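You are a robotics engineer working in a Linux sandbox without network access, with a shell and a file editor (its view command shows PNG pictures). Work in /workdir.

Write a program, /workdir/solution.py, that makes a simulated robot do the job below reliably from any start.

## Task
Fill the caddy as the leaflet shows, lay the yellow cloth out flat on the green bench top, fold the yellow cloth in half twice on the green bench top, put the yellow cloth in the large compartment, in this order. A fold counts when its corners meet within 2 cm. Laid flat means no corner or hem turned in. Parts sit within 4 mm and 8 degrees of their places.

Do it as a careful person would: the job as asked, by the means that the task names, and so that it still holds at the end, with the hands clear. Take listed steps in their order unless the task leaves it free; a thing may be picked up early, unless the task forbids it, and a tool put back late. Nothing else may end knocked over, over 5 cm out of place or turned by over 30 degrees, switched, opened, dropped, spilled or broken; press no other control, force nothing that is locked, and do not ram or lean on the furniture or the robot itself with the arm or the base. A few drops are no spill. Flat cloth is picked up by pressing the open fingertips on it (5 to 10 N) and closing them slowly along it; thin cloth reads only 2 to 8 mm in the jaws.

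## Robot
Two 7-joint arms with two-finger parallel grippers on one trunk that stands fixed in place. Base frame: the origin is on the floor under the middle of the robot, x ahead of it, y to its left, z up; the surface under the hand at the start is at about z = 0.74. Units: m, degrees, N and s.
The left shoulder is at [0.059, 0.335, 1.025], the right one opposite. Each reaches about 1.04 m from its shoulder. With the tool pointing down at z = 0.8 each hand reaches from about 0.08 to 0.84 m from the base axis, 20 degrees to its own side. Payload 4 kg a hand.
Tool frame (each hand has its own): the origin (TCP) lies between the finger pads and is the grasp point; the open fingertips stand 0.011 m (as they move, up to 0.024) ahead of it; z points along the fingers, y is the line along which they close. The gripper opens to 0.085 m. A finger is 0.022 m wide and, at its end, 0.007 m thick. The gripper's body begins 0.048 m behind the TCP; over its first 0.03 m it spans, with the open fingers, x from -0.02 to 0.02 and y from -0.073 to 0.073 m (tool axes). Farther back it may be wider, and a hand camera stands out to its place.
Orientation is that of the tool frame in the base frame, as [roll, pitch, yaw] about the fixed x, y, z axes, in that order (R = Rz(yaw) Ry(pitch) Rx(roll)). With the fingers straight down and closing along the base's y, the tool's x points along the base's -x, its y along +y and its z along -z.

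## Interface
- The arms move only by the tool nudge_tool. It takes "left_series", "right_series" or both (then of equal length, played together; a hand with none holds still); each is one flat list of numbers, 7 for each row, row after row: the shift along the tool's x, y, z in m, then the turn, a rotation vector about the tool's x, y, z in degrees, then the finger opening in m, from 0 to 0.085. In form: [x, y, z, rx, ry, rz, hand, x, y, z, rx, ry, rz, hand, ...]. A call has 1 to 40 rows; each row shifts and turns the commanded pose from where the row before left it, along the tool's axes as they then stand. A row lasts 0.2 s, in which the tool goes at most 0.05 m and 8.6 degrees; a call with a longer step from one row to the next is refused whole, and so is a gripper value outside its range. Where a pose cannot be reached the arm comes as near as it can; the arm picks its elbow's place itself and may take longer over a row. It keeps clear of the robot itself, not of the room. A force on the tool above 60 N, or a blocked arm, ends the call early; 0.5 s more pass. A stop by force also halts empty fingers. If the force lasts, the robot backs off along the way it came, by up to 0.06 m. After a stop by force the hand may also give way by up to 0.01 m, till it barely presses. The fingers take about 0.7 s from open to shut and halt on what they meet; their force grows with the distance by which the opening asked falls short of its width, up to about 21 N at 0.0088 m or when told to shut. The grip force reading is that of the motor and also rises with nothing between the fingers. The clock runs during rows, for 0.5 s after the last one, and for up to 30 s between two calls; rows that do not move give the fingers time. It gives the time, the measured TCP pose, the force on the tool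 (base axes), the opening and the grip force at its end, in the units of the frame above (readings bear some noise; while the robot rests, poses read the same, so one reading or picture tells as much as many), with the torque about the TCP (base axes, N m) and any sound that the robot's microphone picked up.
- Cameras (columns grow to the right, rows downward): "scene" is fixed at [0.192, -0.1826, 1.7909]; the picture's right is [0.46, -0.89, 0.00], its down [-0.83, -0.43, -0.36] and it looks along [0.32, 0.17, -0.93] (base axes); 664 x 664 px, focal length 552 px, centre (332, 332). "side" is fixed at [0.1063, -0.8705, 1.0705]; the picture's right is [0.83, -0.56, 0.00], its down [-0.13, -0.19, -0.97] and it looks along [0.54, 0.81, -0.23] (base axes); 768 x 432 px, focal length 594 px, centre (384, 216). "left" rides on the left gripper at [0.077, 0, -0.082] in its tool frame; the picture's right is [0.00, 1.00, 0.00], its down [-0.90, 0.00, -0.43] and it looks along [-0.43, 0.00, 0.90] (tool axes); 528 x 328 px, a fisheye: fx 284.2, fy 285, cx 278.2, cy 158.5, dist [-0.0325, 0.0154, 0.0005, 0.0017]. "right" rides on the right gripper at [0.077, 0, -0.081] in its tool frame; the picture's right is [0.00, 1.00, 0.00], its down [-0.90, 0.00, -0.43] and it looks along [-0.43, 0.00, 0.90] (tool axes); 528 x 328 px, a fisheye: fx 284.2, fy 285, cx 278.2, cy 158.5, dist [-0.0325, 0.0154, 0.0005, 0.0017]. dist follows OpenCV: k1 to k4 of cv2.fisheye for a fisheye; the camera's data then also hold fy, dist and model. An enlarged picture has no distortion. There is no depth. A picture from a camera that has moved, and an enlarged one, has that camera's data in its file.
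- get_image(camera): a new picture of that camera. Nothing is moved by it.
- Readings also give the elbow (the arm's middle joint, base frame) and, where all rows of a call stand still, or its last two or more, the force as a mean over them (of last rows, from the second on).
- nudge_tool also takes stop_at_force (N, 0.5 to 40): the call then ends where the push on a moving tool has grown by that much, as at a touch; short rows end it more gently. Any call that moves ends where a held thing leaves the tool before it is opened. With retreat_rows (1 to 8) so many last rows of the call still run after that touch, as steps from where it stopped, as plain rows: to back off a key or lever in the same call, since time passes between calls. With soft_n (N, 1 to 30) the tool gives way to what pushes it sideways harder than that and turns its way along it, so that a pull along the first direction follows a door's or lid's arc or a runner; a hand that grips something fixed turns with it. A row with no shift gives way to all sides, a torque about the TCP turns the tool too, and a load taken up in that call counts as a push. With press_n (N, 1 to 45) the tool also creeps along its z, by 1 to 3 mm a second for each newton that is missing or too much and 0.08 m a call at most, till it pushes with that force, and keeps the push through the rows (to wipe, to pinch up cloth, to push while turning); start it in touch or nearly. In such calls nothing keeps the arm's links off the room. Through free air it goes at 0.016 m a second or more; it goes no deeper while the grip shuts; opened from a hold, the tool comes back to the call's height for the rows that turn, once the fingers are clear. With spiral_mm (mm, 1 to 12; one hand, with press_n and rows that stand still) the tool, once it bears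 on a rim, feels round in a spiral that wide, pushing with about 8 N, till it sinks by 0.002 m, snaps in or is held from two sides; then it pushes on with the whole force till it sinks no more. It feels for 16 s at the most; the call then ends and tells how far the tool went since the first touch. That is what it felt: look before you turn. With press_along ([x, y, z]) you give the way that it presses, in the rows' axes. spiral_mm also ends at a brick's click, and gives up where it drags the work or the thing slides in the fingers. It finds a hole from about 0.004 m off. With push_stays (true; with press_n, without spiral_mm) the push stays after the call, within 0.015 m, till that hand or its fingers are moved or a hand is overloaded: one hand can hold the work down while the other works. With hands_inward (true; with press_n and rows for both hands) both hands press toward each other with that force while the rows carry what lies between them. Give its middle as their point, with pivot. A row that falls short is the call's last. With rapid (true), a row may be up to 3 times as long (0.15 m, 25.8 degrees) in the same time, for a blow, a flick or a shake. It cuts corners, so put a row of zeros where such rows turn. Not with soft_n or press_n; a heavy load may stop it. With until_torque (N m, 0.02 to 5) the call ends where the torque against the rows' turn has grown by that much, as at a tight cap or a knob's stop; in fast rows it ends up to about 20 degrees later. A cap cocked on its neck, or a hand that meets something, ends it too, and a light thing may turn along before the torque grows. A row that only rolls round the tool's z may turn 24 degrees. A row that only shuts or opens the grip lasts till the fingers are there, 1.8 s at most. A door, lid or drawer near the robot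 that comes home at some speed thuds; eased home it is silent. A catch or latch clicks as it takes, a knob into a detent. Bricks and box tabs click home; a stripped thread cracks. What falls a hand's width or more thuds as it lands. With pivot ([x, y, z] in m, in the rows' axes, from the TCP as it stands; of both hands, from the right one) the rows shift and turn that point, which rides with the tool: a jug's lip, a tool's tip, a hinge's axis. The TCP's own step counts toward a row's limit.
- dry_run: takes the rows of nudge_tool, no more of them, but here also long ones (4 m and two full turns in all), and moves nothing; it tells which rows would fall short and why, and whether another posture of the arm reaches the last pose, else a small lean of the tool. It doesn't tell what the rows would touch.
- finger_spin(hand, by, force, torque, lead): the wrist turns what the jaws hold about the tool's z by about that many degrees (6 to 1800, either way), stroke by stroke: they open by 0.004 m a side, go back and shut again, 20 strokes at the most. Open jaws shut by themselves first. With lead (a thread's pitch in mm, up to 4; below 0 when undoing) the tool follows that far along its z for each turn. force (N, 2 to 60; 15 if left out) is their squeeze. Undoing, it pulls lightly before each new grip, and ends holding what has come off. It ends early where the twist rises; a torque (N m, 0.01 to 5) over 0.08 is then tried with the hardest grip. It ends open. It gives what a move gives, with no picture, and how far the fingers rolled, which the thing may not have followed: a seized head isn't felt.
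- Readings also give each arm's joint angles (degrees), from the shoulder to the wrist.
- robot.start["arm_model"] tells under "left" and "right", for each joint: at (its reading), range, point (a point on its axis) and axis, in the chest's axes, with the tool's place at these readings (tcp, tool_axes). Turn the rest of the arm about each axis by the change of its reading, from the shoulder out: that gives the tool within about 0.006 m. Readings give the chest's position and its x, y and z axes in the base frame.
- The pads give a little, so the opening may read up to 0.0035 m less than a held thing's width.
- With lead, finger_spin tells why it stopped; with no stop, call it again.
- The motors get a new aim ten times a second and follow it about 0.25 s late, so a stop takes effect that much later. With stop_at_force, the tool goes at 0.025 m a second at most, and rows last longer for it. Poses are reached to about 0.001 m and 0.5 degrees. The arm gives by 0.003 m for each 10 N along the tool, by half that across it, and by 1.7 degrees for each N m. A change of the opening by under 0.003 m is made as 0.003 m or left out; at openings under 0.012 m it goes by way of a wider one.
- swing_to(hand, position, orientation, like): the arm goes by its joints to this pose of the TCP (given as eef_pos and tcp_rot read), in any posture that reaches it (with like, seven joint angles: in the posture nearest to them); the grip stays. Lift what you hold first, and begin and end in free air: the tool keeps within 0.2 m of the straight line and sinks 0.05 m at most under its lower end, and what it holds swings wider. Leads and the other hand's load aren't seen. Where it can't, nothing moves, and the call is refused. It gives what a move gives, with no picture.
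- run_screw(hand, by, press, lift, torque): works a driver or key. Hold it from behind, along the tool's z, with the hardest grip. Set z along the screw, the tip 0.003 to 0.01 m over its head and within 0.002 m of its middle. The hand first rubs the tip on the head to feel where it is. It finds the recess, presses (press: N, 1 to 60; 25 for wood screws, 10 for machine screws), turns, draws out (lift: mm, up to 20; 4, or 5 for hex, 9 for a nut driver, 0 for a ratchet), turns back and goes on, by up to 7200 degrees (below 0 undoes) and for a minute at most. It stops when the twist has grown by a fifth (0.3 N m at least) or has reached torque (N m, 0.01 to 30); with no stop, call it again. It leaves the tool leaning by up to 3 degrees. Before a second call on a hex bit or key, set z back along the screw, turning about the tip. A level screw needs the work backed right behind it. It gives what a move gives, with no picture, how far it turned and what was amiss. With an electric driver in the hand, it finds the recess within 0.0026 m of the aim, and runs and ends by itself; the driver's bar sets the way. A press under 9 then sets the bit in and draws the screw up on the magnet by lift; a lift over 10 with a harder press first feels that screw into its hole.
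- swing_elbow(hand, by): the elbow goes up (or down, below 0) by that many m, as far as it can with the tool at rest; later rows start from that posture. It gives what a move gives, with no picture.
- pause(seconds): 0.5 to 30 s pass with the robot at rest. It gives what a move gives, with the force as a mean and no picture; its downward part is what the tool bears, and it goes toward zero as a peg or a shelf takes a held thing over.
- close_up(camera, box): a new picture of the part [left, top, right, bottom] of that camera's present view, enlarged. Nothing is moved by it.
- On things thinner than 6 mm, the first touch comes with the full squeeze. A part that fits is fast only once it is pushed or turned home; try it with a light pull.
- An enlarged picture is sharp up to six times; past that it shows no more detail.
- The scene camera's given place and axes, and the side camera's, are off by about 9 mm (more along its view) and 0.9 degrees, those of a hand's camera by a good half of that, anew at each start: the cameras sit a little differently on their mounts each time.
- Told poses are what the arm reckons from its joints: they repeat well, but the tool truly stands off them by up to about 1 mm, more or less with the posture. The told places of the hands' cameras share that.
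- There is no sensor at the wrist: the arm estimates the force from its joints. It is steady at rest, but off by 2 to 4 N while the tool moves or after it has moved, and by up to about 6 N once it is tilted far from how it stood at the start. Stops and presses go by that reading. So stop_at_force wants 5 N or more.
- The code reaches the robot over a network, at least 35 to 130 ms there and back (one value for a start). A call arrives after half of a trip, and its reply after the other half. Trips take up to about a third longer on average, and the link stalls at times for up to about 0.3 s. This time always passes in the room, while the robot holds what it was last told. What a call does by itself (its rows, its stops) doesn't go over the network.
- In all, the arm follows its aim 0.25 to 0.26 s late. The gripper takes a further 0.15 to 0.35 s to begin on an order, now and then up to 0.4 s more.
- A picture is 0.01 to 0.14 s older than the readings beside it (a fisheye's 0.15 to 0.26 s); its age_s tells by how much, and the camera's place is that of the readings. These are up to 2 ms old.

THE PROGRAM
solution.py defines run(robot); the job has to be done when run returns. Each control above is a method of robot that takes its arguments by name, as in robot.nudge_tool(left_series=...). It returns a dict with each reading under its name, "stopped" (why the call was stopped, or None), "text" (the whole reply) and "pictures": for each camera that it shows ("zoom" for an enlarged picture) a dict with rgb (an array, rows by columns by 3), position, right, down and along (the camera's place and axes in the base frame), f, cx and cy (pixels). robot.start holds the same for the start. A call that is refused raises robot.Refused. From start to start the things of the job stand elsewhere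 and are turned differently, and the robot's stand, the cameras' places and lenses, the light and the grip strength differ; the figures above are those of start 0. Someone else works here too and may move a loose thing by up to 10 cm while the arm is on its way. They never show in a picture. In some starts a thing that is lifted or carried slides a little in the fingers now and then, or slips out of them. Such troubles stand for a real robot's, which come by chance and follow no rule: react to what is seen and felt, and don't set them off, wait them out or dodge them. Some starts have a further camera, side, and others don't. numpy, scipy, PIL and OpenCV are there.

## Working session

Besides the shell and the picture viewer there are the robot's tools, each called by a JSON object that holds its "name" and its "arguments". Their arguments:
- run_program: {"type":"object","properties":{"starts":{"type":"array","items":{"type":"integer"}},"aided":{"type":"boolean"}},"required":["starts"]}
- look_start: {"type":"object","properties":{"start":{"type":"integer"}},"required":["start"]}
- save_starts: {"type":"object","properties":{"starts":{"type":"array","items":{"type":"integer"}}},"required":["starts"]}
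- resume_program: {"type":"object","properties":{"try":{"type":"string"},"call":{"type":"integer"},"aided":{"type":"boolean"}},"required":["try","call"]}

Start 0 reads:
clock: 0.0
left_eef_pos: [0.4919, 0.2301, 1.0017]
left_tcp_rot: [-179.9, 0.1, 180.0]
left_contact_force: [0.0, 0.0, 0.0]
left_wrist_torque: [0.0, 0.0, 0.0]
left_grip_width: 0.0852
left_finger_force: 0.0
left_joint angles: [-11.3, 24.6, -35.8, 88.6, 14.8, 71.5, 153.4]
left_elbow: [0.2272, 0.37, 1.4089]
right_eef_pos: [0.4726, -0.2683, 1.0834]
right_tcp_rot: [180.0, 0.0, -180.0]
right_contact_force: [0.0, 0.0, 0.0]
right_wrist_torque: [0.0, 0.0, 0.0]
right_grip_width: 0.0852
right_finger_force: 0.1
right_joint angles: [-37.1, 34.3, -81.4, 81.2, 33.9, 92.4, 139.1]
right_elbow: [0.239, -0.4779, 1.3761]
chest position: [0.0001, -0.0002, 1.0248]
chest axes: [[1.0, 0.0004, 0.0], [-0.0004, 1.0, 0.0], [0.0, 0.0, 1.0]]
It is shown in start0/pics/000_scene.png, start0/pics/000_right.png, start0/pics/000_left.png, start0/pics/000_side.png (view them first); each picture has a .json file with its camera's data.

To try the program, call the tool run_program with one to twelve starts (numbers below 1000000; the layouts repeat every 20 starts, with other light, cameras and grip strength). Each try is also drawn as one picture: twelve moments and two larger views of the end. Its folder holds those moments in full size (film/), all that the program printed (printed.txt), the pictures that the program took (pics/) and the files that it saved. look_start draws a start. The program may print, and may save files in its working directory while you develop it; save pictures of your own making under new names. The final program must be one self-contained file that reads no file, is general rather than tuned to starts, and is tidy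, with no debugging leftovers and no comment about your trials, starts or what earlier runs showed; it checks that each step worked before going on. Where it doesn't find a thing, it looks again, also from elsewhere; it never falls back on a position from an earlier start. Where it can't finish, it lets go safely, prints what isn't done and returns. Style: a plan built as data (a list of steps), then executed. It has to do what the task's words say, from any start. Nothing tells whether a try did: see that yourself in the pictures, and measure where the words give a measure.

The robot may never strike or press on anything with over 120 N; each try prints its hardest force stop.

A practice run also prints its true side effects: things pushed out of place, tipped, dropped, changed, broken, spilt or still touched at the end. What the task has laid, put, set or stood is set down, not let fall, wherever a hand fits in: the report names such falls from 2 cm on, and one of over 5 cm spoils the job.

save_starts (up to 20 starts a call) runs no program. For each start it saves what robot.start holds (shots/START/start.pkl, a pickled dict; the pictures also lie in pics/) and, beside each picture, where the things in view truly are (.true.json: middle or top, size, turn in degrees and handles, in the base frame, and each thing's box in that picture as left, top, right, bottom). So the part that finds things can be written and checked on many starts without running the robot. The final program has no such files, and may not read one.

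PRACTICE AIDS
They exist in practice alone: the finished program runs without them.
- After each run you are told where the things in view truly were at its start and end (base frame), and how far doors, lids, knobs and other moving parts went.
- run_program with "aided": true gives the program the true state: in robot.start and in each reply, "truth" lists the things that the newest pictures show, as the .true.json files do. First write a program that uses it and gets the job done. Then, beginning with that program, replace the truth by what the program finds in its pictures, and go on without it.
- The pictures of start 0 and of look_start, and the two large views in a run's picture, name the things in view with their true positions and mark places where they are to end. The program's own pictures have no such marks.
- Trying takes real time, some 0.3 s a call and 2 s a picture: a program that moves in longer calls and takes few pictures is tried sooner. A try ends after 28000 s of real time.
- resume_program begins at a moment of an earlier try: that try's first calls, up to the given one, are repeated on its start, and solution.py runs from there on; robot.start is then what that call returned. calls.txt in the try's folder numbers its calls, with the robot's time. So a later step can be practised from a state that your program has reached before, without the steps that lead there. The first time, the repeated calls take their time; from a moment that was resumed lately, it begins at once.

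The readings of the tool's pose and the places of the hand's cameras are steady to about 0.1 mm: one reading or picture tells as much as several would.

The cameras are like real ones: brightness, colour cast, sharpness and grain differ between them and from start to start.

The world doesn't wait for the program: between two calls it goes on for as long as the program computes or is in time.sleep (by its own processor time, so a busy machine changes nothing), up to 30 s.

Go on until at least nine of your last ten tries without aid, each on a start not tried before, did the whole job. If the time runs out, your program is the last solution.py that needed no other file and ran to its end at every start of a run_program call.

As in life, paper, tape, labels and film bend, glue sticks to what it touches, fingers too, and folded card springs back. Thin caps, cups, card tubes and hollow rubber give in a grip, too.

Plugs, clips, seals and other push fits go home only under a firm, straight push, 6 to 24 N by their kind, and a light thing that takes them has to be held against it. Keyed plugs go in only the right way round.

```bash
cd /workdir; ls -laR . | head -50; cat start0/pics/*.json; nproc; free -g; python3 -c "import cv2, scipy, numpy; print(cv2.__version__, scipy.__version__, numpy.__version__)"; pip list 2>/dev/null
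```

```text
.:
total 16
drwxr-xr-x  4 agent agent 4096 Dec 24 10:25 .
drwxr-xr-x 22 root  root  4096 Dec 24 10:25 ..
drwxr-xr-x  2 agent agent 4096 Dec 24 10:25 pics
drwxr-xr-x  3 agent agent 4096 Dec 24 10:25 start0

./pics:
total 8
drwxr-xr-x 2 agent agent 4096 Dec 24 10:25 .
drwxr-xr-x 4 agent agent 4096 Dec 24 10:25 ..

./start0:
total 12
drwxr-xr-x 3 agent agent 4096 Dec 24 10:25 .
drwxr-xr-x 4 agent agent 4096 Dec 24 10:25 ..
drwxr-xr-x 2 agent agent 4096 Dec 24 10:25 pics

./start0/pics:
total 1640
drwxr-xr-x 2 agent agent   4096 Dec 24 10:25 .
drwxr-xr-x 3 agent agent   4096 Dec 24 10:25 ..
-rw-r--r-- 1 agent agent    273 Jan  1  1970 000_left.json
-rw-r--r-- 1 agent agent 255331 Jan  1  1970 000_left.png
-rw-r--r-- 1 agent agent    274 Jan  1  1970 000_right.json
-rw-r--r-- 1 agent agent 248868 Jan  1  1970 000_right.png
-rw-r--r-- 1 agent agent    197 Jan  1  1970 000_scene.json
-rw-r--r-- 1 agent agent 679484 Jan  1  1970 000_scene.png
-rw-r--r-- 1 agent agent    199 Jan  1  1970 000_side.json
-rw-r--r-- 1 agent agent 463339 Jan  1  1970 000_side.png
{"position": [0.4147, 0.2298, 1.0831], "right": [-0.0001, 1.0, -0.0027], "down": [0.9021, 0.0014, 0.4314], "along": [0.4314, -0.0025, -0.9021], "f": 284.2, "cx": 278.2, "cy": 158.5, "fy": 285.0, "dist": [-0.0325, 0.0154, 0.0005, 0.0017], "model": "fisheye", "age_s": 0.165}{"position": [0.3959, -0.2679, 1.1642], "right": [-0.0007, 1.0, -0.0005], "down": [0.9026, 0.0009, 0.4303], "along": [0.4303, -0.0002, -0.9026], "f": 284.2, "cx": 278.2, "cy": 158.5, "fy": 285.0, "dist": [-0.0325, 0.0154, 0.0005, 0.0017], "model": "fisheye", "age_s": 0.215}{"position": [0.192, -0.1826, 1.7909], "right": [0.4591, -0.8884, 0.0], "down": [-0.8279, -0.4279, -0.3626], "along": [0.3221, 0.1665, -0.932], "f": 552.0, "cx": 332.0, "cy":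 332.0, "age_s": 0.117}{"position": [0.1063, -0.8705, 1.0705], "right": [0.8297, -0.5582, 0.0], "down": [-0.1301, -0.1934, -0.9725], "along": [0.5428, 0.8069, -0.2331], "f": 593.5, "cx": 384.0, "cy": 216.0, "age_s": 0.111}2
               total        used        free      shared  buff/cache   available
Mem:               3           0           3           0           0           3
Swap:              0           0           0
4.12.0 1.16.1 2.3.5
```

View /workdir/start0/pics/000_scene.png

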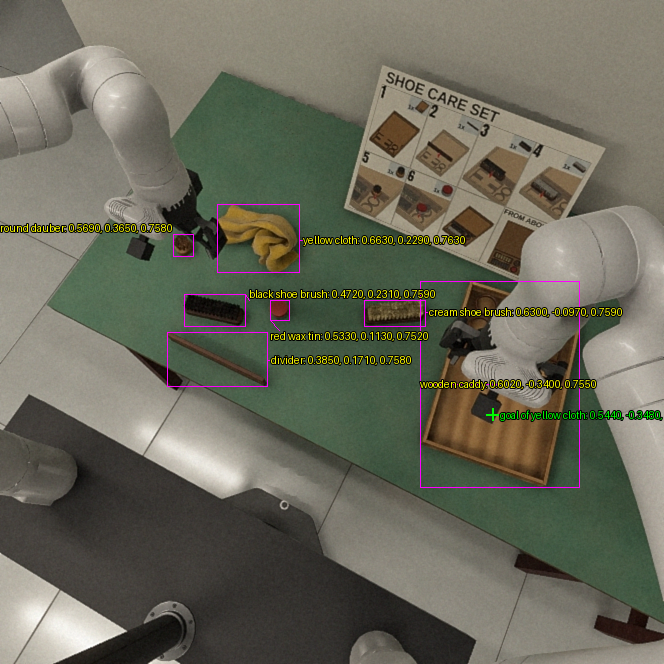

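View /workdir/start0/pics/000_right.png

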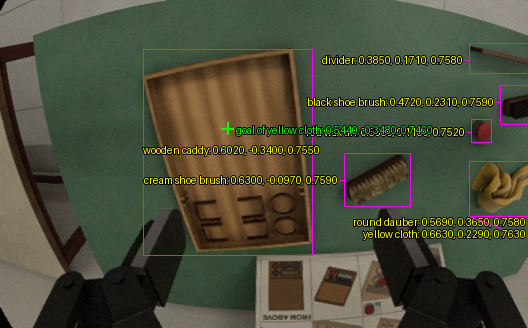

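View /workdir/start0/pics/000_left.png

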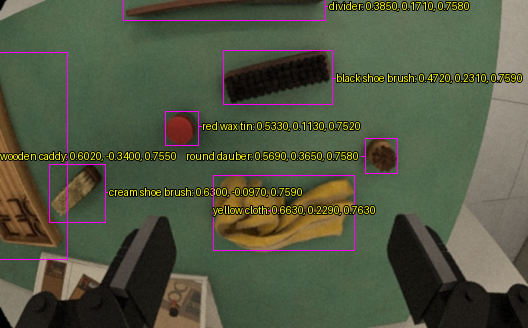

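View /workdir/start0/pics/000_side.png

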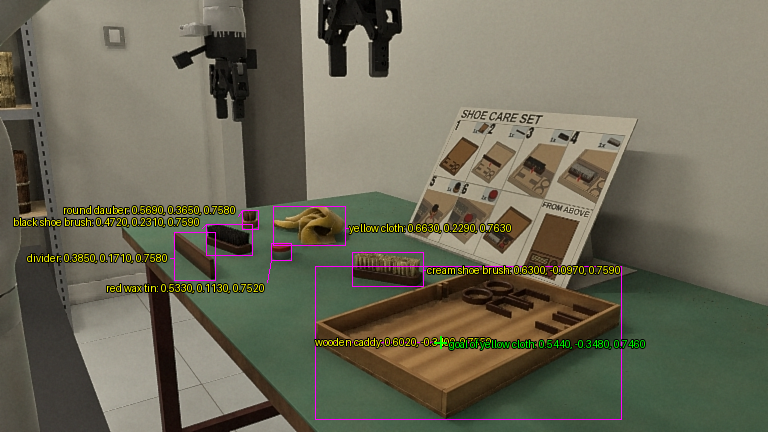

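{"name": "save_starts", "arguments": {"starts": [0,1,2,3,4,5,6,7,8,9,10,11,12,13,14,15,16,17,18,19]}}

```text
shots/0: start.pkl, pics/000_scene.true.json, pics/000_right.true.json, pics/000_left.true.json, pics/000_side.true.json
shots/1: start.pkl, pics/000_scene.true.json, pics/000_right.true.json, pics/000_left.true.json, pics/000_side.true.json
shots/2: start.pkl, pics/000_scene.true.json, pics/000_right.true.json, pics/000_left.true.json, pics/000_side.true.json
shots/3: start.pkl, pics/000_scene.true.json, pics/000_right.true.json, pics/000_left.true.json, pics/000_side.true.json
shots/4: start.pkl, pics/000_scene.true.json, pics/000_right.true.json, pics/000_left.true.json, pics/000_side.true.json
shots/5: start.pkl, pics/000_scene.true.json, pics/000_right.true.json, pics/000_left.true.json, pics/000_side.true.json
shots/6: start.pkl, pics/000_scene.true.json, pics/000_right.true.json, pics/000_left.true.json, pics/000_side.true.json
shots/7: start.pkl, pics/000_scene.true.json, pics/000_right.true.json, pics/000_left.true.json, pics/000_side.true.json
shots/8: start.pkl, pics/000_scene.true.json, pics/000_right.true.json, pics/000_left.true.json, pics/000_side.true.json
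shots/9: start.pkl, pics/000_scene.true.json, pics/000_right.true.json, pics/000_left.true.json, pics/000_side.true.json
shots/10: start.pkl, pics/000_scene.true.json, pics/000_right.true.json, pics/000_left.true.json, pics/000_side.true.json
shots/11: start.pkl, pics/000_scene.true.json, pics/000_right.true.json, pics/000_left.true.json, pics/000_side.true.json
shots/12: start.pkl, pics/000_scene.true.json, pics/000_right.true.json, pics/000_left.true.json, pics/000_side.true.json
shots/13: start.pkl, pics/000_scene.true.json, pics/000_right.true.json, pics/000_left.true.json, pics/000_side.true.json
shots/14: start.pkl, pics/000_scene.true.json, pics/000_right.true.json, pics/000_left.true.json, pics/000_side.true.json
shots/15: start.pkl, pics/000_scene.true.json, pics/000_right.true.json, pics/000_left.true.json, pics/000_side.true.json
shots/16: start.pkl, pics/000_scene.true.json, pics/000_right.true.json, pics/000_left.true.json, pics/000_side.true.json
shots/17: start.pkl, pics/000_scene.true.json, pics/000_right.true.json, pics/000_left.true.json, pics/000_side.true.json
shots/18: start.pkl, pics/000_scene.true.json, pics/000_right.true.json, pics/000_left.true.json, pics/000_side.true.json
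shots/19: start.pkl, pics/000_scene.true.json, pics/000_right.true.json, pics/000_left.true.json, pics/000_side.true.json
```

```bash
cd /workdir; ls shots/0/pics; cat shots/0/pics/000_scene.true.json; echo; python3 -c "
import pickle
s=pickle.load(open('shots/0/start.pkl','rb'))
for k,v in s.items():
    if k=='pictures':
        for c,p in v.items(): print(c,{a:(b.shape if hasattr(b,'shape') and a=='rgb' else b) for a,b in p.items()})
    else: print(k,repr(v))
"
mkdir -p my; python3 -c "
from PIL import Image
for j in range(0,20,6):
    im=Image.new('RGB',(664*3,664*2))
    for i in range(j,min(j+6,20)):
        im.paste(Image.open(f'shots/{i}/pics/000_scene.png'),((i-j)%3*664,(i-j)//3*664))
    im.save(f'my/scenes{j}.png')
"
```

```text
000_left.json
000_left.png
000_left.true.json
000_right.json
000_right.png
000_right.true.json
000_scene.json
000_scene.png
000_scene.true.json
000_side.json
000_side.png
000_side.true.json
{"time_s": 0.0, "things": [{"name": "wooden caddy", "centre": [0.602, -0.34, 0.755], "size": [0.228, 0.344, 0.03], "yaw": 97.0, "tilt": 0, "foot_top_z": [0.74, 0.77], "box": [420, 281, 579, 487]}, {"name": "divider", "centre": [0.385, 0.171, 0.758], "size": [0.214, 0.008, 0.036], "yaw": -89.0, "tilt": 0, "foot_top_z": [0.74, 0.776], "box": [167, 332, 267, 386]}, {"name": "cream shoe brush", "centre": [0.63, -0.097, 0.759], "size": [0.12, 0.035, 0.038], "yaw": 122.0, "tilt": 0, "foot_top_z": [0.74, 0.778], "box": [364, 300, 425, 326]}, {"name": "black shoe brush", "centre": [0.472, 0.231, 0.759], "size": [0.12, 0.035, 0.038], "yaw": -76.0, "tilt": 0, "foot_top_z": [0.74, 0.778], "box": [184, 294, 245, 326]}, {"name": "round dauber", "centre": [0.569, 0.365, 0.758], "size": [0.036, 0.036, 0.036], "yaw": 64.0, "tilt": 0, "foot_top_z": [0.74, 0.776],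 "box": [173, 234, 193, 256]}, {"name": "red wax tin", "centre": [0.533, 0.113, 0.752], "size": [0.036, 0.036, 0.024], "yaw": -120.0, "tilt": 0, "foot_top_z": [0.74, 0.764], "box": [270, 300, 289, 320]}, {"name": "yellow cloth", "centre": [0.663, 0.229, 0.763], "corners": [[0.609, 0.324, 0.744], [0.612, 0.16, 0.741], [0.694, 0.163, 0.766], [0.711, 0.326, 0.744]], "top_z": 0.804, "own_corners": [[0.652, 0.242, 0.741], [0.665, 0.139, 0.741], [0.658, 0.328, 0.757], [0.635, 0.34, 0.741]], "lies_open": 0.21, "box": [217, 204, 299, 272]}, {"name": "green bench top", "top": [0.68, -0.1, 0.74], "size": [1.28, 0.68], "yaw": -90.0}, {"name": "large compartment", "top": [0.544, -0.348, 0.746], "size": [0.212, 0.21], "yaw": 97.0}]}
stopped None
text 'clock: 0.0\nleft_eef_pos: [0.4919, 0.2301, 1.0017]\nleft_tcp_rot: [-179.9, 0.1, 180.0]\nleft_contact_force: [0.0, 0.0, 0.0]\nleft_wrist_torque: [0.0, 0.0, 0.0]\nleft_grip_width: 0.0852\nleft_finger_force: 0.0\nleft_joint angles: [-11.3, 24.6, -35.8, 88.6, 14.8, 71.5, 153.4]\nleft_elbow: [0.2272, 0.37, 1.4089]\nright_eef_pos: [0.4726, -0.2683, 1.0834]\nright_tcp_rot: [180.0, 0.0, -180.0]\nright_contact_force: [0.0, 0.0, 0.0]\nright_wrist_torque: [0.0, 0.0, 0.0]\nright_grip_width: 0.0852\nright_finger_force: 0.1\nright_joint angles: [-37.1, 34.3, -81.4, 81.2, 33.9, 92.4, 139.1]\nright_elbow: [0.239, -0.4779, 1.3761]\nchest position: [0.0001, -0.0002, 1.0248]\nchest axes: [[1.0, 0.0004, 0.0], [-0.0004, 1.0, 0.0], [0.0, 0.0, 1.0]]'
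clock 0.0
left_eef_pos [0.4919, 0.2301, 1.0017]
left_tcp_rot [-179.9, 0.1, 180.0]
left_contact_force [0.0, 0.0, 0.0]
left_wrist_torque [0.0, 0.0, 0.0]
left_grip_width 0.0852
left_finger_force 0.0
left_joint angles [-11.3, 24.6, -35.8, 88.6, 14.8, 71.5, 153.4]
left_elbow [0.2272, 0.37, 1.4089]
right_eef_pos [0.4726, -0.2683, 1.0834]
right_tcp_rot [180.0, 0.0, -180.0]
right_contact_force [0.0, 0.0, 0.0]
right_wrist_torque [0.0, 0.0, 0.0]
right_grip_width 0.0852
right_finger_force 0.1
right_joint angles [-37.1, 34.3, -81.4, 81.2, 33.9, 92.4, 139.1]
right_elbow [0.239, -0.4779, 1.3761]
chest position [0.0001, -0.0002, 1.0248]
chest axes [[1.0, 0.0004, 0.0], [-0.0004, 1.0, 0.0], [0.0, 0.0, 1.0]]
scene {'position': array([ 0.192 , -0.1826,  1.7909]), 'right': array([ 0.4591, -0.8884,  0.    ]), 'down': array([-0.8279, -0.4279, -0.3626]), 'along': array([ 0.3221,  0.1665, -0.932 ]), 'f': 552.0, 'cx': 332.0, 'cy': 332.0, 'age_s': 0.117, 'rgb': (664, 664, 3)}
right {'position': array([ 0.3959, -0.2679,  1.1642]), 'right': array([-7.e-04,  1.e+00, -5.e-04]), 'down': array([9.026e-01, 9.000e-04, 4.303e-01]), 'along': array([ 4.303e-01, -2.000e-04, -9.026e-01]), 'f': 284.2, 'cx': 278.2, 'cy': 158.5, 'fy': 285.0, 'dist': array([-0.0325,  0.0154,  0.0005,  0.0017]), 'model': 'fisheye', 'age_s': 0.215, 'rgb': (328, 528, 3)}
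left {'position': array([0.4147, 0.2298, 1.0831]), 'right': array([-1.0e-04,  1.0e+00, -2.7e-03]), 'down': array([0.9021, 0.0014, 0.4314]), 'along': array([ 0.4314, -0.0025, -0.9021]), 'f': 284.2, 'cx': 278.2, 'cy': 158.5, 'fy': 285.0, 'dist': array([-0.0325,  0.0154,  0.0005,  0.0017]), 'model': 'fisheye', 'age_s': 0.165, 'rgb': (328, 528, 3)}
side {'position': array([ 0.1063, -0.8705,  1.0705]), 'right': array([ 0.8297, -0.5582,  0.    ]), 'down': array([-0.1301, -0.1934, -0.9725]), 'along': array([ 0.5428,  0.8069, -0.2331]), 'f': 593.5, 'cx': 384.0, 'cy': 216.0, 'age_s': 0.111, 'rgb': (432, 768, 3)}
arm_model {'left': {'at': [-11.34, 24.63, -35.76, 88.59, 14.83, 71.49, 153.41], 'range': [[-175.0, 175.0], [-126.0, 126.0], [-175.0, 175.0], [2.0, 145.0], [-175.0, 175.0], [-117.0, 117.0], [-175.0, 175.0]], 'point': [[0.06, 0.33, -0.1284], [0.0589, 0.3353, 0.0], [0.1437, 0.3588, 0.1912], [0.2273, 0.3703, 0.384], [0.4018, 0.2758, 0.3198], [0.4915, 0.2305, 0.2863], [0.4917, 0.2301, 0.1189]], 'axis': [[0.0, 0.0, -1.0], [-0.1967, 0.9805, 0.0], [0.4087, 0.082, 0.909], [0.3612, 0.9001, -0.2436], [0.848, -0.4257, -0.3157], [0.4485, 0.8938, -0.0008], [0.0013, -0.0015, -1.0]], 'slides': [False, False, False, False, False, False, False], 'tcp': [0.4919, 0.2299, -0.0232], 'tool_axes': [[-1.0, 0.001, -0.0013], [0.001, 1.0, -0.0015], [0.0013, -0.0015, -1.0]]}, 'right': {'at': [-37.05, 34.33, -81.36, 81.18, 33.91, 92.42, 139.1], 'range': [[-175.0, 175.0], [-126.0, 126.0], [-175.0, 175.0], [2.0, 145.0], [-175.0, 175.0], [-117.0, 117.0], [-175.0, 175.0]], 'point': [[0.06, -0.33, -0.1284], [0.0568, -0.3343, 0.0], [0.1476, -0.4109, 0.1737], [0.2387, -0.4785, 0.351], [0.3926, -0.3383, 0.3635], [0.4725, -0.2689, 0.368], [0.4725, -0.2687, 0.2006]], 'axis': [[0.0, 0.0, 1.0], [0.6025, 0.7981, 0.0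], [-0.4501, 0.3398, -0.8258], [-0.5611, 0.6118, 0.5576], [-0.7555, -0.6538, -0.0429], [-0.6544, 0.7562, 0.0002], [-0.0003, -0.0006, 1.0]], 'slides': [False, False, False, False, False, False, False], 'tcp': [0.4725, -0.2686, 0.0585], 'tool_axes': [[-1.0, 0.0004, -0.0003], [0.0004, 1.0, 0.0006], [0.0003, 0.0006, -1.0]]}}
```

View /workdir/my/scenes0.png

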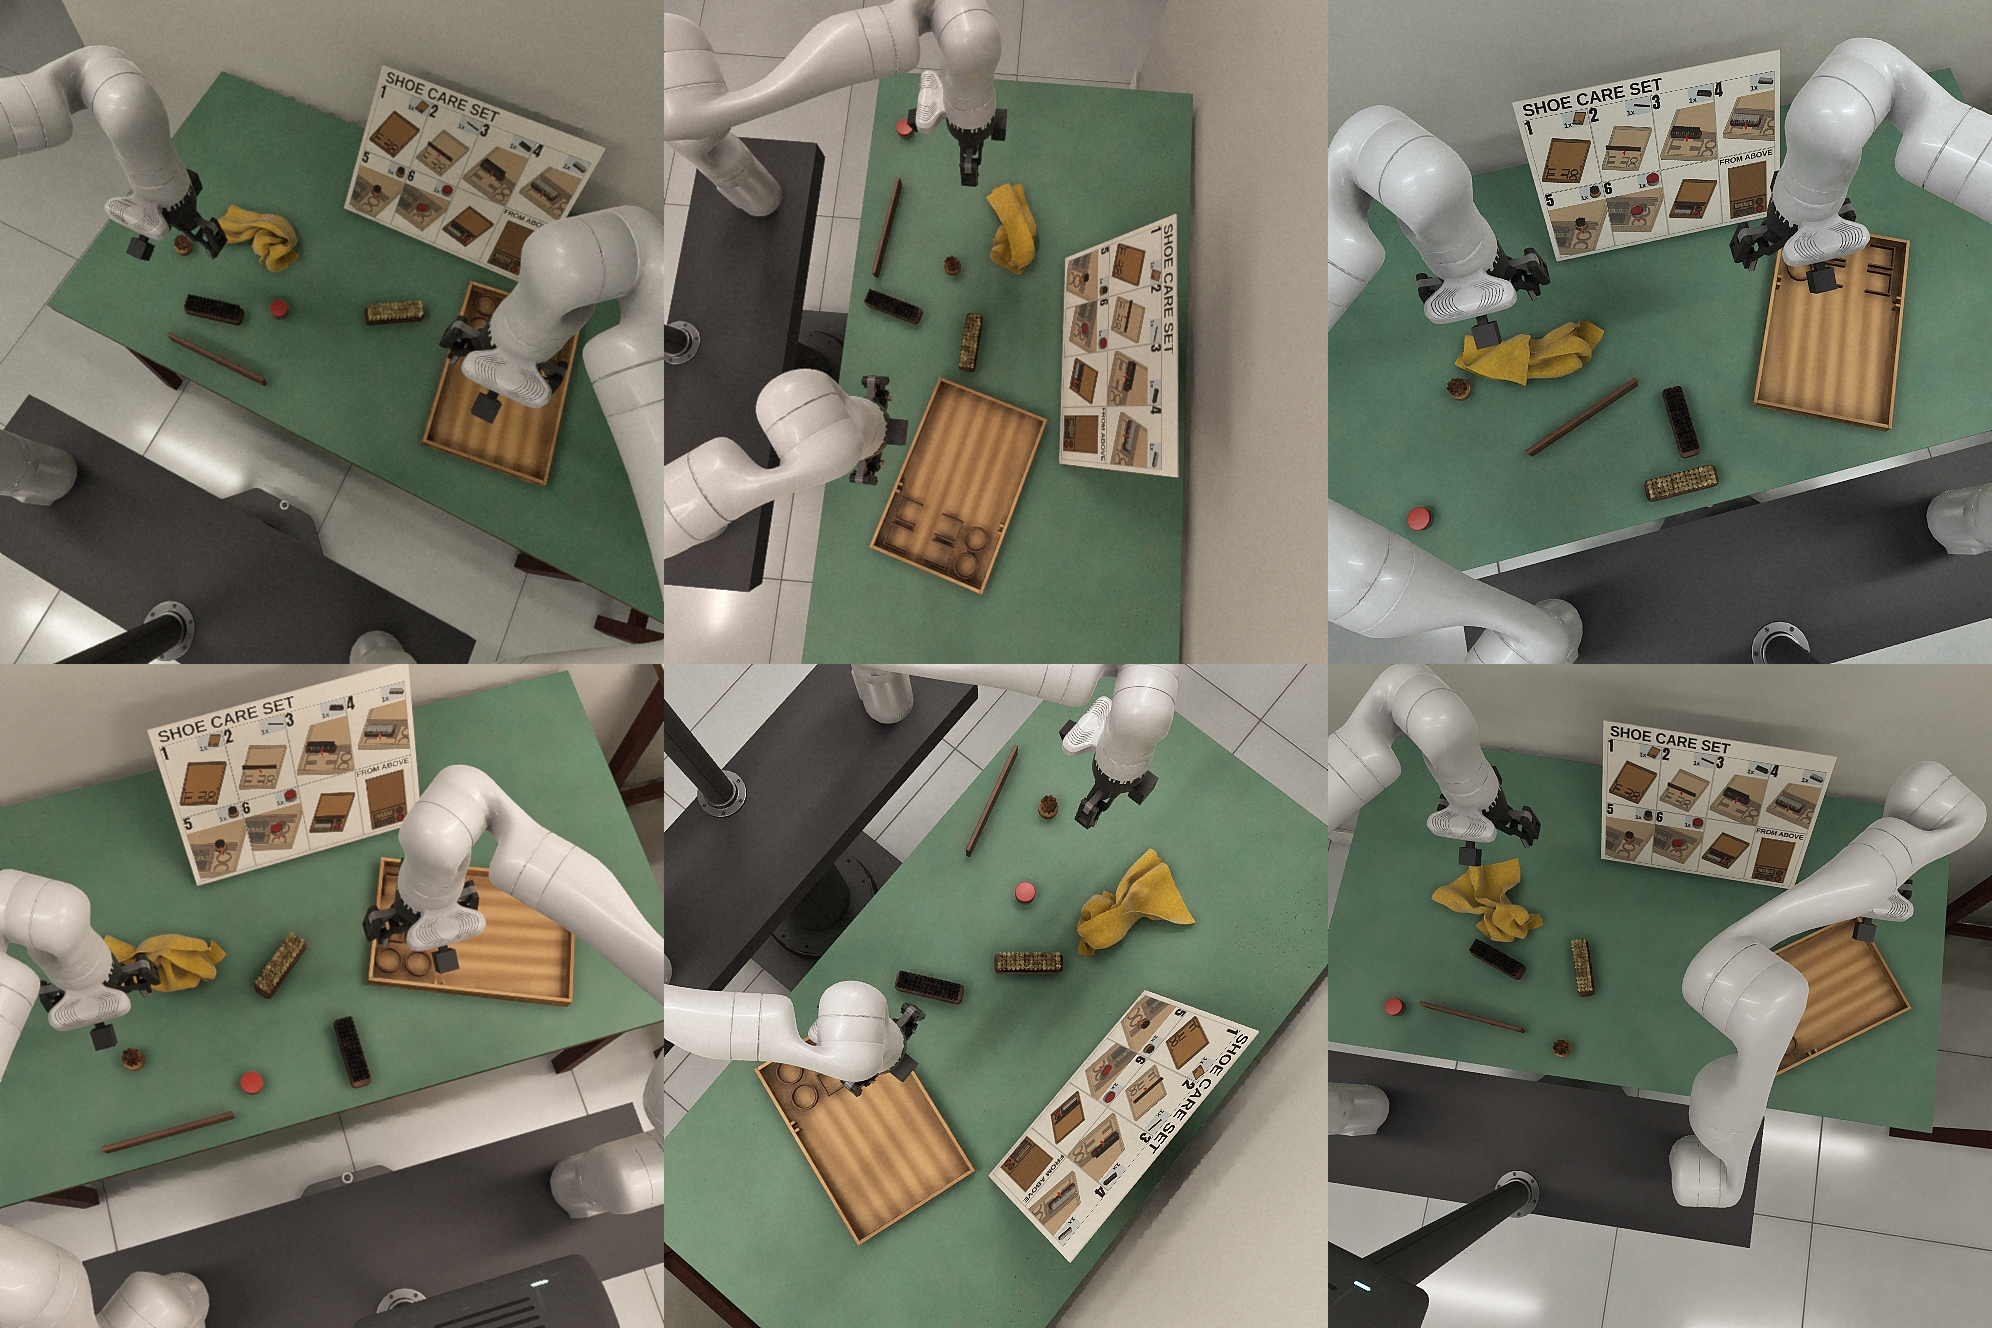

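```bash
cd /workdir; python3 -c "
import json,pickle,glob
for i in range(20):
    s=pickle.load(open(f'shots/{i}/start.pkl','rb'))
    T={}
    for f in glob.glob(f'shots/{i}/pics/*.true.json'):
        for t in json.load(open(f))['things']: T[t['name']]=t
    print(i,list(s['pictures']),'L',s['left_eef_pos'],s['left_tcp_rot'],'R',s['right_eef_pos'],s['right_tcp_rot'], 'chest',s['chest position'], 'cam',s['pictures']['scene']['position'],s['pictures']['scene']['f'],s['pictures']['scene']['rgb'].shape)
    print('   ',' | '.join(f\"{n.split()[0]} {t.get('centre',t.get('top'))} {t.get('yaw','')}\"+(f\" {t['size']}\" if i<2 or n.startswith('green') else '') for n,t in T.items()))
"
```

```text
0 ['scene', 'right', 'left', 'side'] L [0.4919, 0.2301, 1.0017] [-179.9, 0.1, 180.0] R [0.4726, -0.2683, 1.0834] [180.0, 0.0, -180.0] chest [0.0001, -0.0002, 1.0248] cam [ 0.192  -0.1826  1.7909] 552.0 (664, 664, 3)Traceback (most recent call last):
  File "<string>", line 9, in <module>
    print('   ',' | '.join(f"{n.split()[0]} {t.get('centre',t.get('top'))} {t.get('yaw','')}"+(f" {t['size']}" if i<2 or n.startswith('green') else '') for n,t in T.items()))
                ~~~~~~~~~~^^^^^^^^^^^^^^^^^^^^^^^^^^^^^^^^^^^^^^^^^^^^^^^^^^^^^^^^^^^^^^^^^^^^^^^^^^^^^^^^^^^^^^^^^^^^^^^^^^^^^^^^^^^^^^^^^^^^^^^^^^^^^^^^^^^^^^^^^^^^^^^^^^^
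  File "<string>", line 9, in <genexpr>
    print('   ',' | '.join(f"{n.split()[0]} {t.get('centre',t.get('top'))} {t.get('yaw','')}"+(f" {t['size']}" if i<2 or n.startswith('green') else '') for n,t in T.items()))
                                                                                                   ~^^^^^^^^
KeyError: 'size'
```

View /workdir/my/scenes6.png

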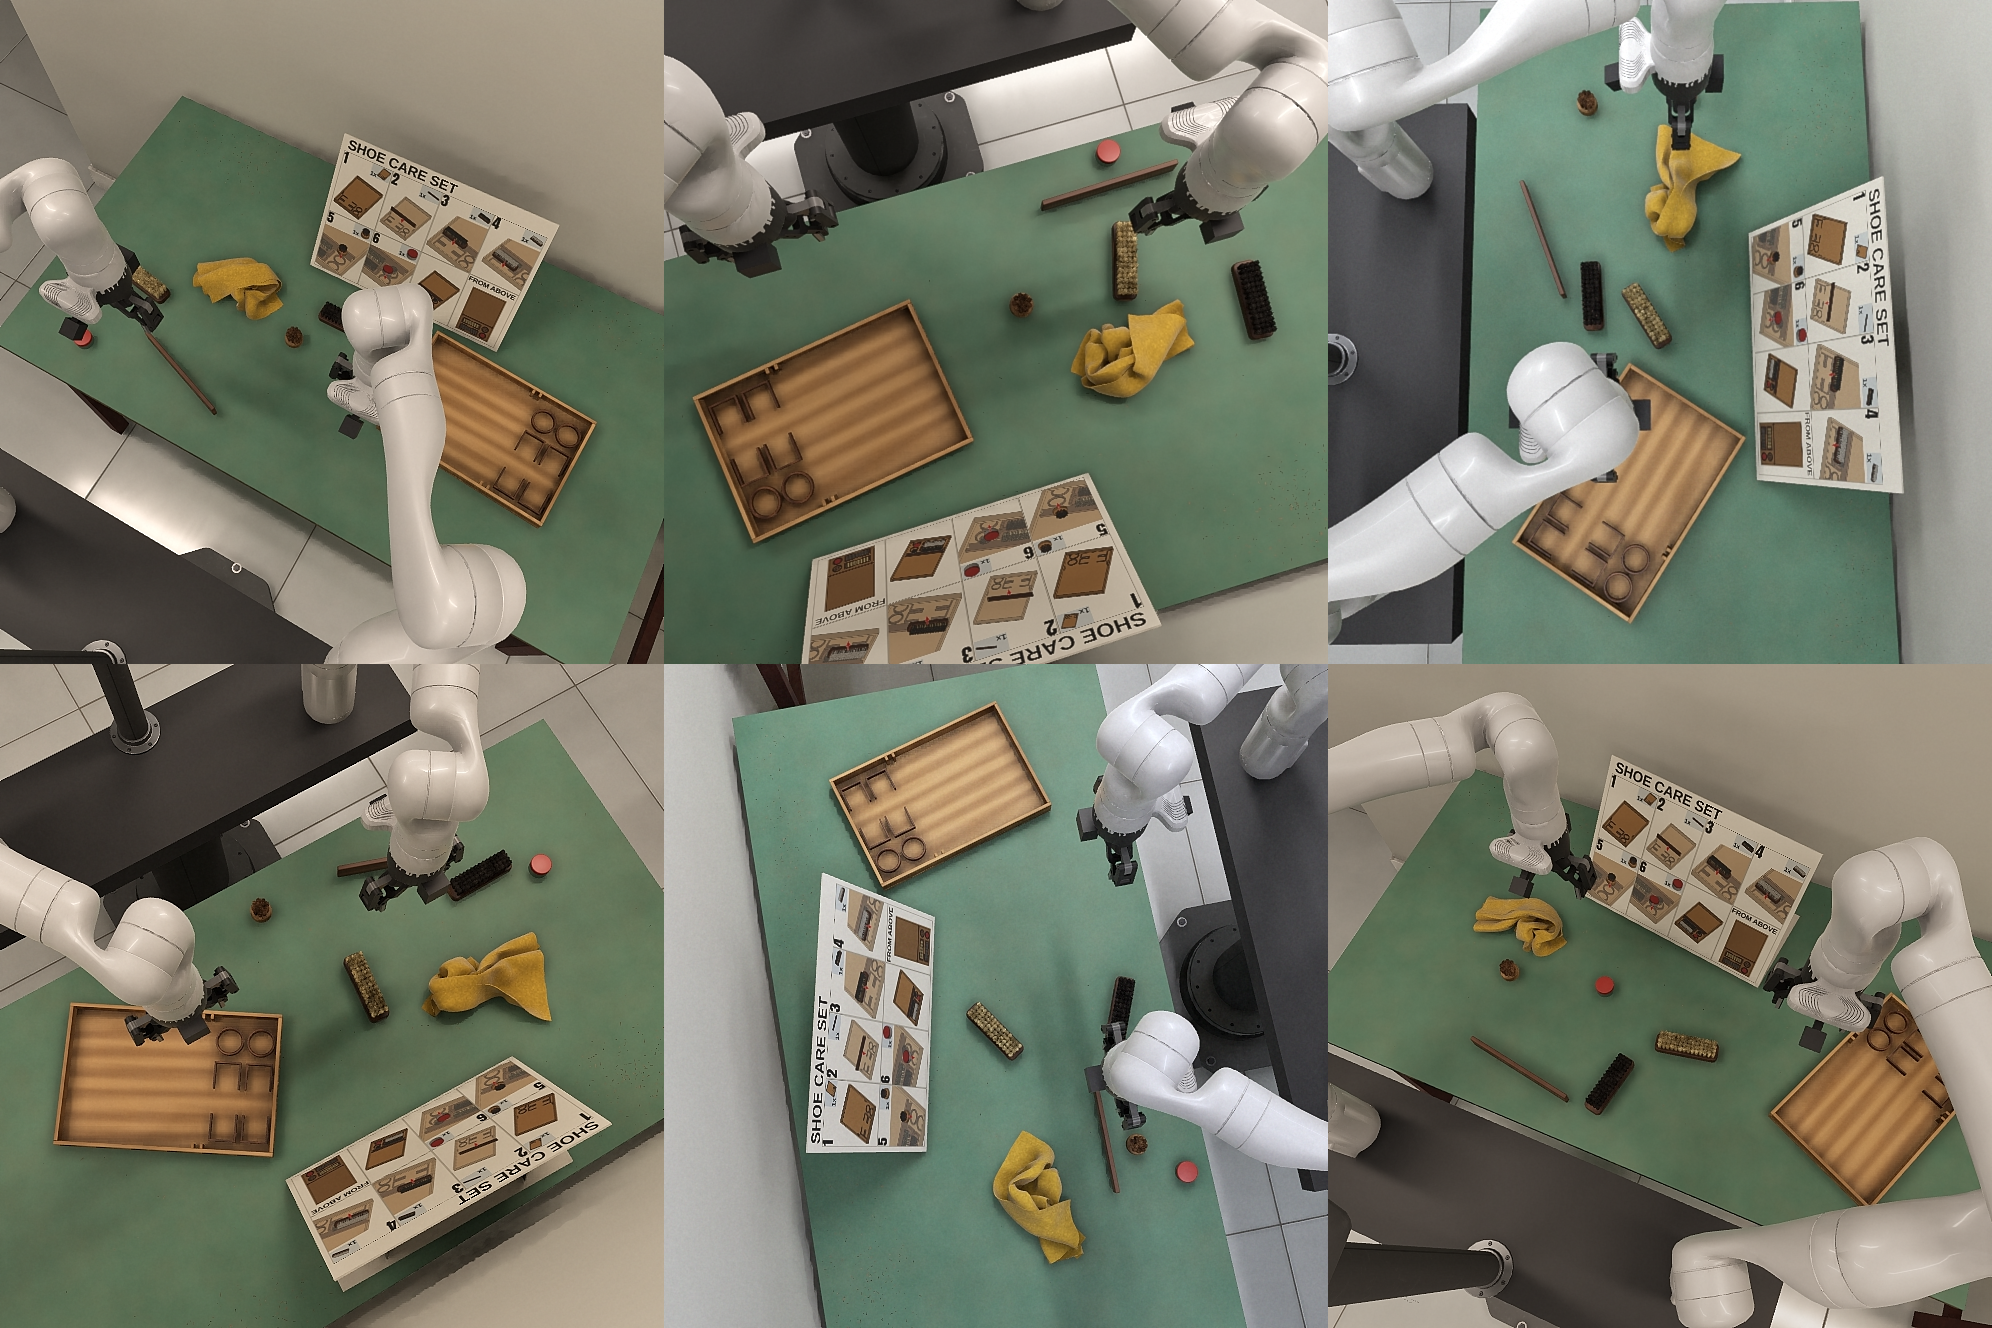

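```bash
cd /workdir; python3 -c "
import json,pickle,glob
for i in range(20):
    s=pickle.load(open(f'shots/{i}/start.pkl','rb'))
    T={}
    for f in glob.glob(f'shots/{i}/pics/*.true.json'):
        for t in json.load(open(f))['things']: T[t['name']]=t
    print(i,len(s['pictures']),'L',s['left_eef_pos'],s['left_tcp_rot'],'R',s['right_eef_pos'],s['right_tcp_rot'],  'cam',s['pictures']['scene']['position'],s['pictures']['scene']['f'],s['pictures']['scene']['rgb'].shape, s['pictures']['left']['f'])
    print('   ',' | '.join(f\"{n.split()[0][:5]} {t.get('centre',t.get('top'))} {t.get('yaw','')}\"+(f\" {t.get('size')}\" if i in (1,) else '') for n,t in T.items()))
" | tr -d ',' 
```

```text
0 4 L [0.4919 0.2301 1.0017] [-179.9 0.1 180.0] R [0.4726 -0.2683 1.0834] [180.0 0.0 -180.0] cam [ 0.192  -0.1826  1.7909] 552.0 (664 664 3) 284.2
    woode [0.602 -0.34 0.755] 97.0 | divid [0.385 0.171 0.758] -89.0 | cream [0.63 -0.097 0.759] 122.0 | black [0.472 0.231 0.759] -76.0 | round [0.569 0.365 0.758] 64.0 | red [0.533 0.113 0.752] -120.0 | yello [0.663 0.229 0.763]  | green [0.68 -0.1 0.74] -90.0 | large [0.544 -0.348 0.746] 97.0
1 4 L [0.5307 0.329 0.9971] [-179.9 0.0 179.9] R [0.4387 -0.1369 1.0557] [179.9 0.0 179.9] cam [ 0.6066 -0.1272  1.8759] 566.7 (664 664 3) 284.2
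    woode [0.545 -0.225 0.755] -17.0 [0.228 0.344 0.03] | divid [0.344 0.277 0.758] -97.0 [0.214 0.008 0.036] | cream [0.54 0.05 0.759] 87.0 [0.12 0.035 0.038] | black [0.375 0.109 0.759] 164.0 [0.12 0.035 0.038] | round [0.487 0.207 0.758] 11.0 [0.036 0.036 0.036] | red [0.355 0.504 0.752] -139.0 [0.036 0.036 0.024] | yello [0.608 0.293 0.762]  None | green [0.63 0.0 0.74] -90.0 [1.28 0.68] | large [0.562 -0.168 0.746] -17.0 [0.212 0.21] | shoe [0.824 0.038 0.873] -88.0 [0.42 0.193 0.265]
2 4 L [0.4761 0.262 1.075] [-179.9 0.0 180.0] R [0.4469 -0.1084 1.0712] [-180.0 0.0 -180.0] cam [0.1306 0.1312 1.8725] 668.3 (664 664 3) 284.2
    woode [0.426 -0.245 0.755] 64.0 | divid [0.369 0.212 0.758] -70.0 | cream [0.225 0.081 0.759] -91.0 | black [0.323 0.056 0.759] -178.0 | round [0.47 0.406 0.758] -27.0 | red [0.275 0.501 0.752] 153.0 | yello [0.497 0.269 0.757]  | green [0.53 0.0 0.74] -90.0 | large [0.373 -0.219 0.746] 64.0 | shoe [0.753 -0.013 0.873] -91.0
3 4 L [0.4666 0.2784 1.0522] [-180.0 0.1 179.9] R [0.4387 -0.1372 1.0839] [180.0 0.0 180.0] cam [0.0779 0.0823 2.1619] 859.2 (664 664 3) 284.2
    woode [0.516 -0.3 0.755] 158.0 | divid [0.319 0.284 0.758] -90.0 | cream [0.546 0.038 0.759] 131.0 | black [0.368 -0.038 0.759] -179.0 | round [0.454 0.315 0.758] 78.0 | red [0.361 0.136 0.752] -157.0 | yello [0.606 0.237 0.759]  | green [0.63 0.0 0.74] -90.0 | large [0.494 -0.354 0.746] 158.0
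4 4 L [0.5259 0.3399 0.9988] [179.9 0.0 179.8] R [0.5187 -0.1586 0.9967] [179.7 0.0 -179.9] cam [ 0.6969 -0.1424  2.2036] 836.1 (664 664 3) 284.2
    woode [0.527 -0.278 0.755] -108.0 | divid [0.335 0.296 0.758] -75.0 | cream [0.571 0.109 0.759] -140.0 | black [0.465 -0.034 0.759] -154.0 | round [0.42 0.352 0.758] 33.0 | red [0.488 0.203 0.752] 8.0 | yello [0.638 0.288 0.759]  | green [0.63 0.0 0.74] -90.0 | large [0.583 -0.297 0.746] -108.0 | shoe [0.85 -0.01 0.873] -91.0
5 4 L [0.5385 0.073 1.0561] [180.0 0.0 -179.9] R [0.5188 -0.5028 1.0371] [-180.0 0.0 -180.0] cam [ 0.1552 -0.2388  1.9681] 592.5 (664 664 3) 284.2
    woode [0.418 -0.523 0.755] -146.0 | divid [0.271 0.152 0.758] -96.0 | cream [0.409 -0.051 0.759] 18.0 | black [0.399 0.128 0.759] 69.0 | round [0.237 -0.037 0.758] 106.0 | red [0.269 0.315 0.752] 5.0 | yello [0.506 0.152 0.761]  | green [0.53 -0.15 0.74] -90.0 | large [0.451 -0.571 0.746] -146.0 | shoe [0.748 -0.258 0.873] -91.0
6 4 L [0.4228 0.1801 1.0814] [-180.0 0.0 -179.9] R [0.4974 -0.2187 1.0374] [180.0 0.0 -180.0] cam [ 0.1512 -0.3352  2.156 ] 761.7 (664 664 3) 284.2
    woode [0.641 -0.393 0.755] -4.0 | divid [0.452 0.17 0.758] -109.0 | cream [0.583 0.347 0.759] -99.0 | black [0.701 -0.064 0.759] -90.0 | round [0.623 0.014 0.758] 81.0 | red [0.419 0.379 0.752] 139.0 | yello [0.674 0.166 0.763]  | green [0.68 -0.1 0.74] -90.0 | large [0.646 -0.334 0.746] -4.0 | shoe [0.885 -0.139 0.873] -89.0
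7 4 L [0.5273 0.3538 0.9866] [180.0 0.0 179.9] R [0.4475 -0.1035 1.0643] [-180.0 0.0 -179.9] cam [0.686  0.0699 1.8515] 740.0 (664 664 3) 284.2
    woode [0.634 -0.155 0.755] 9.0 | divid [0.409 0.334 0.758] -89.0 | cream [0.526 0.324 0.759] -16.0 | black [0.636 0.492 0.759] 177.0 | round [0.547 0.156 0.758] -104.0 | red [0.359 0.349 0.752] 160.0 | yello [0.661 0.291 0.762]  | green [0.68 0.05 0.74] -90.0 | large [0.625 -0.097 0.746] 9.0
8 4 L [0.5407 0.318 0.9843] [-180.0 0.2 179.9] R [0.4464 -0.1109 1.0653] [179.9 0.1 -180.0] cam [ 0.5111 -0.1343  1.8803] 673.1 (664 664 3) 284.2
    woode [0.454 -0.221 0.755] -34.0 | divid [0.306 0.201 0.758] -70.0 | cream [0.483 0.067 0.759] -59.0 | black [0.39 0.103 0.759] 93.0 | round [0.381 0.452 0.758] 146.0 | red [0.56 0.465 0.752] -69.0 | yello [0.538 0.288 0.759]  | green [0.53 0.0 0.74] -90.0 | large [0.486 -0.172 0.746] -34.0 | shoe [0.759 0.0 0.873] -90.0
9 4 L [0.5094 0.1903 1.0307] [-180.0 0.0 -180.0] R [0.5204 -0.1568 1.0395] [-180.0 0.0 180.0] cam [ 0.8179 -0.1356  2.2148] 908.9 (664 664 3) 284.2
    woode [0.527 -0.234 0.755] 147.0 | divid [0.389 0.277 0.758] -109.0 | cream [0.551 0.116 0.759] 174.0 | black [0.48 0.384 0.759] -89.0 | round [0.349 0.03 0.758] 6.0 | red [0.516 0.484 0.752] 22.0 | yello [0.638 0.288 0.759]  | green [0.63 0.0 0.74] -90.0 | large [0.495 -0.284 0.746] 147.0 | shoe [0.86 0.053 0.873] -92.0
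10 4 L [0.4989 0.2157 1.0353] [180.0 0.1 180.0] R [0.446 -0.1098 1.0865] [180.0 0.0 -179.9] cam [0.6672 0.258  2.2825] 864.6 (664 664 3) 284.2
    woode [0.669 -0.366 0.755] 106.0 | divid [0.5 0.29 0.758] -91.0 | cream [0.653 0.084 0.759] -56.0 | black [0.427 0.089 0.759] 68.0 | round [0.449 0.325 0.758] -161.0 | red [0.375 0.386 0.752] -176.0 | yello [0.633 0.39 0.76]  | green [0.68 0.05 0.74] -90.0 | large [0.612 -0.382 0.746] 106.0 | shoe [0.86 0.042 0.873] -102.0
11 4 L [0.5306 0.118 0.993] [179.9 0.0 180.0] R [0.4296 -0.3342 1.0822] [-179.9 0.2 180.0] cam [ 0.0574 -0.2503  1.8753] 619.6 (664 664 3) 284.2
    woode [0.471 -0.528 0.755] 65.0 | divid [0.266 0.101 0.758] -99.0 | cream [0.426 -0.169 0.759] -79.0 | black [0.305 -0.064 0.759] -12.0 | round [0.44 0.214 0.758] 63.0 | red [0.48 0.025 0.752] -126.0 | yello [0.55 0.234 0.76]  | green [0.53 -0.1 0.74] -90.0 | large [0.417 -0.503 0.746] 65.0 | shoe [0.723 -0.061 0.873] -99.0
12 4 L [0.4727 0.2669 1.0151] [179.9 -0.1 180.0] R [0.4303 -0.163 1.059] [180.0 0.0 180.0] cam [0.8319 0.1923 1.9067] 582.4 (664 664 3) 284.2
    woode [0.668 -0.271 0.755] 169.0 | divid [0.518 0.286 0.758] -96.0 | cream [0.58 0.045 0.759] -135.0 | black [0.55 0.532 0.759] -50.0 | round [0.638 0.413 0.758] -78.0 | red [0.641 0.341 0.752] -168.0 | yello [0.738 0.338 0.759]  | green [0.73 0.05 0.74] -90.0 | large [0.657 -0.328 0.746] 169.0
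13 4 L [0.4211 0.1854 1.0852] [-180.0 0.1 -180.0] R [0.4837 -0.2475 1.0387] [179.9 0.0 -179.9] cam [ 0.6208 -0.0638  1.8465] 693.5 (664 664 3) 284.2
    woode [0.586 -0.263 0.755] -7.0 | divid [0.403 0.233 0.758] -103.0 | cream [0.646 -0.015 0.759] 159.0 | black [0.37 -0.148 0.759] 100.0 | round [0.492 -0.018 0.758] 41.0 | red [0.551 0.368 0.752] 169.0 | yello [0.638 0.238 0.759]  | green [0.63 -0.05 0.74] -90.0 | large [0.593 -0.205 0.746] -7.0
14 4 L [0.5057 0.1984 1.0543] [-180.0 0.0 179.9] R [0.5089 -0.1908 1.0401] [179.9 0.1 180.0] cam [ 0.3064 -0.3261  1.8154] 628.4 (664 664 3) 284.2
    woode [0.56 -0.269 0.755] -118.0 | divid [0.44 0.358 0.758] -99.0 | cream [0.553 0.068 0.759] 125.0 | black [0.519 0.298 0.759] -97.0 | round [0.484 0.185 0.758] 17.0 | red [0.378 0.358 0.752] -162.0 | yello [0.746 0.345 0.76]  | green [0.68 0.0 0.74] -90.0 | large [0.612 -0.297 0.746] -118.0
15 4 L [0.5334 0.1031 1.0015] [-180.0 0.0 -180.0] R [0.5512 -0.2991 0.9783] [-180.0 0.1 -180.0] cam [ 0.7547 -0.4494  1.8041] 595.1 (664 664 3) 284.2
    woode [0.634 -0.446 0.755] -85.0 | divid [0.412 0.203 0.758] -91.0 | cream [0.511 -0.099 0.759] -40.0 | black [0.699 -0.168 0.759] -29.0 | round [0.667 0.25 0.758] 39.0 | red [0.624 0.06 0.752] -45.0 | yello [0.699 0.174 0.761]  | green [0.73 -0.1 0.74] -90.0 | large [0.692 -0.441 0.746] -85.0
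16 4 L [0.4735 0.2656 1.0305] [180.0 -0.1 -180.0] R [0.4297 -0.1639 1.0616] [180.0 0.0 180.0] cam [ 0.7269 -0.1741  1.879 ] 636.1 (664 664 3) 284.2
    woode [0.564 -0.247 0.755] 14.0 | divid [0.38 0.322 0.758] -102.0 | cream [0.629 0.061 0.759] -87.0 | black [0.383 0.103 0.759] 30.0 | round [0.471 0.265 0.758] -41.0 | red [0.427 0.553 0.752] 56.0 | yello [0.638 0.288 0.759]  | green [0.63 0.0 0.74] -90.0 | large [0.549 -0.19 0.746] 14.0
17 4 L [0.4941 0.2256 1.0198] [180.0 0.0 180.0] R [0.4389 -0.1366 1.0875] [180.0 0.0 -179.9] cam [ 0.2528 -0.2503  1.8305] 615.5 (664 664 3) 284.2
    woode [0.475 -0.3 0.755] -160.0 | divid [0.343 0.365 0.758] -95.0 | cream [0.541 0.014 0.759] -104.0 | black [0.524 0.171 0.759] -69.0 | round [0.539 0.319 0.758] -122.0 | red [0.375 0.007 0.752] -155.0 | yello [0.638 0.288 0.759]  | green [0.63 0.0 0.74] -90.0 | large [0.495 -0.356 0.746] -160.0 | shoe [0.833 0.082 0.873] -85.0
18 4 L [0.521 0.1526 1.0014] [-180.0 0.0 179.9] R [0.4836 -0.2467 1.0375] [179.8 0.1 180.0] cam [0.1493 0.0604 1.9066] 680.9 (664 664 3) 284.2
    woode [0.476 -0.41 0.755] 122.0 | divid [0.35 0.272 0.758] -96.0 | cream [0.468 0.098 0.759] -161.0 | black [0.422 -0.136 0.759] 139.0 | round [0.305 -0.034 0.758] 10.0 | red [0.518 0.229 0.752] -47.0 | yello [0.607 0.239 0.765]  | green [0.58 -0.1 0.74] -90.0 | large [0.426 -0.441 0.746] 122.0 | shoe [0.816 -0.102 0.873] -89.0
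19 4 L [0.4246 0.1772 1.0826] [180.0 0.0 180.0] R [0.5132 -0.1788 1.0409] [-180.0 0.0 180.0] cam [ 0.1581 -0.4255  2.2011] 808.4 (664 664 3) 284.2
    woode [0.541 -0.388 0.755] -34.0 | divid [0.344 0.24 0.758] -84.0 | cream [0.402 0.288 0.759] 81.0 | black [0.417 -0.073 0.759] 13.0 | round [0.425 0.09 0.758] 155.0 | red [0.477 0.163 0.752] 137.0 | yello [0.652 0.306 0.761]  | green [0.63 -0.05 0.74] -90.0 | large [0.574 -0.339 0.746] -34.0 | shoe [0.858 0.011 0.873] -89.0
```

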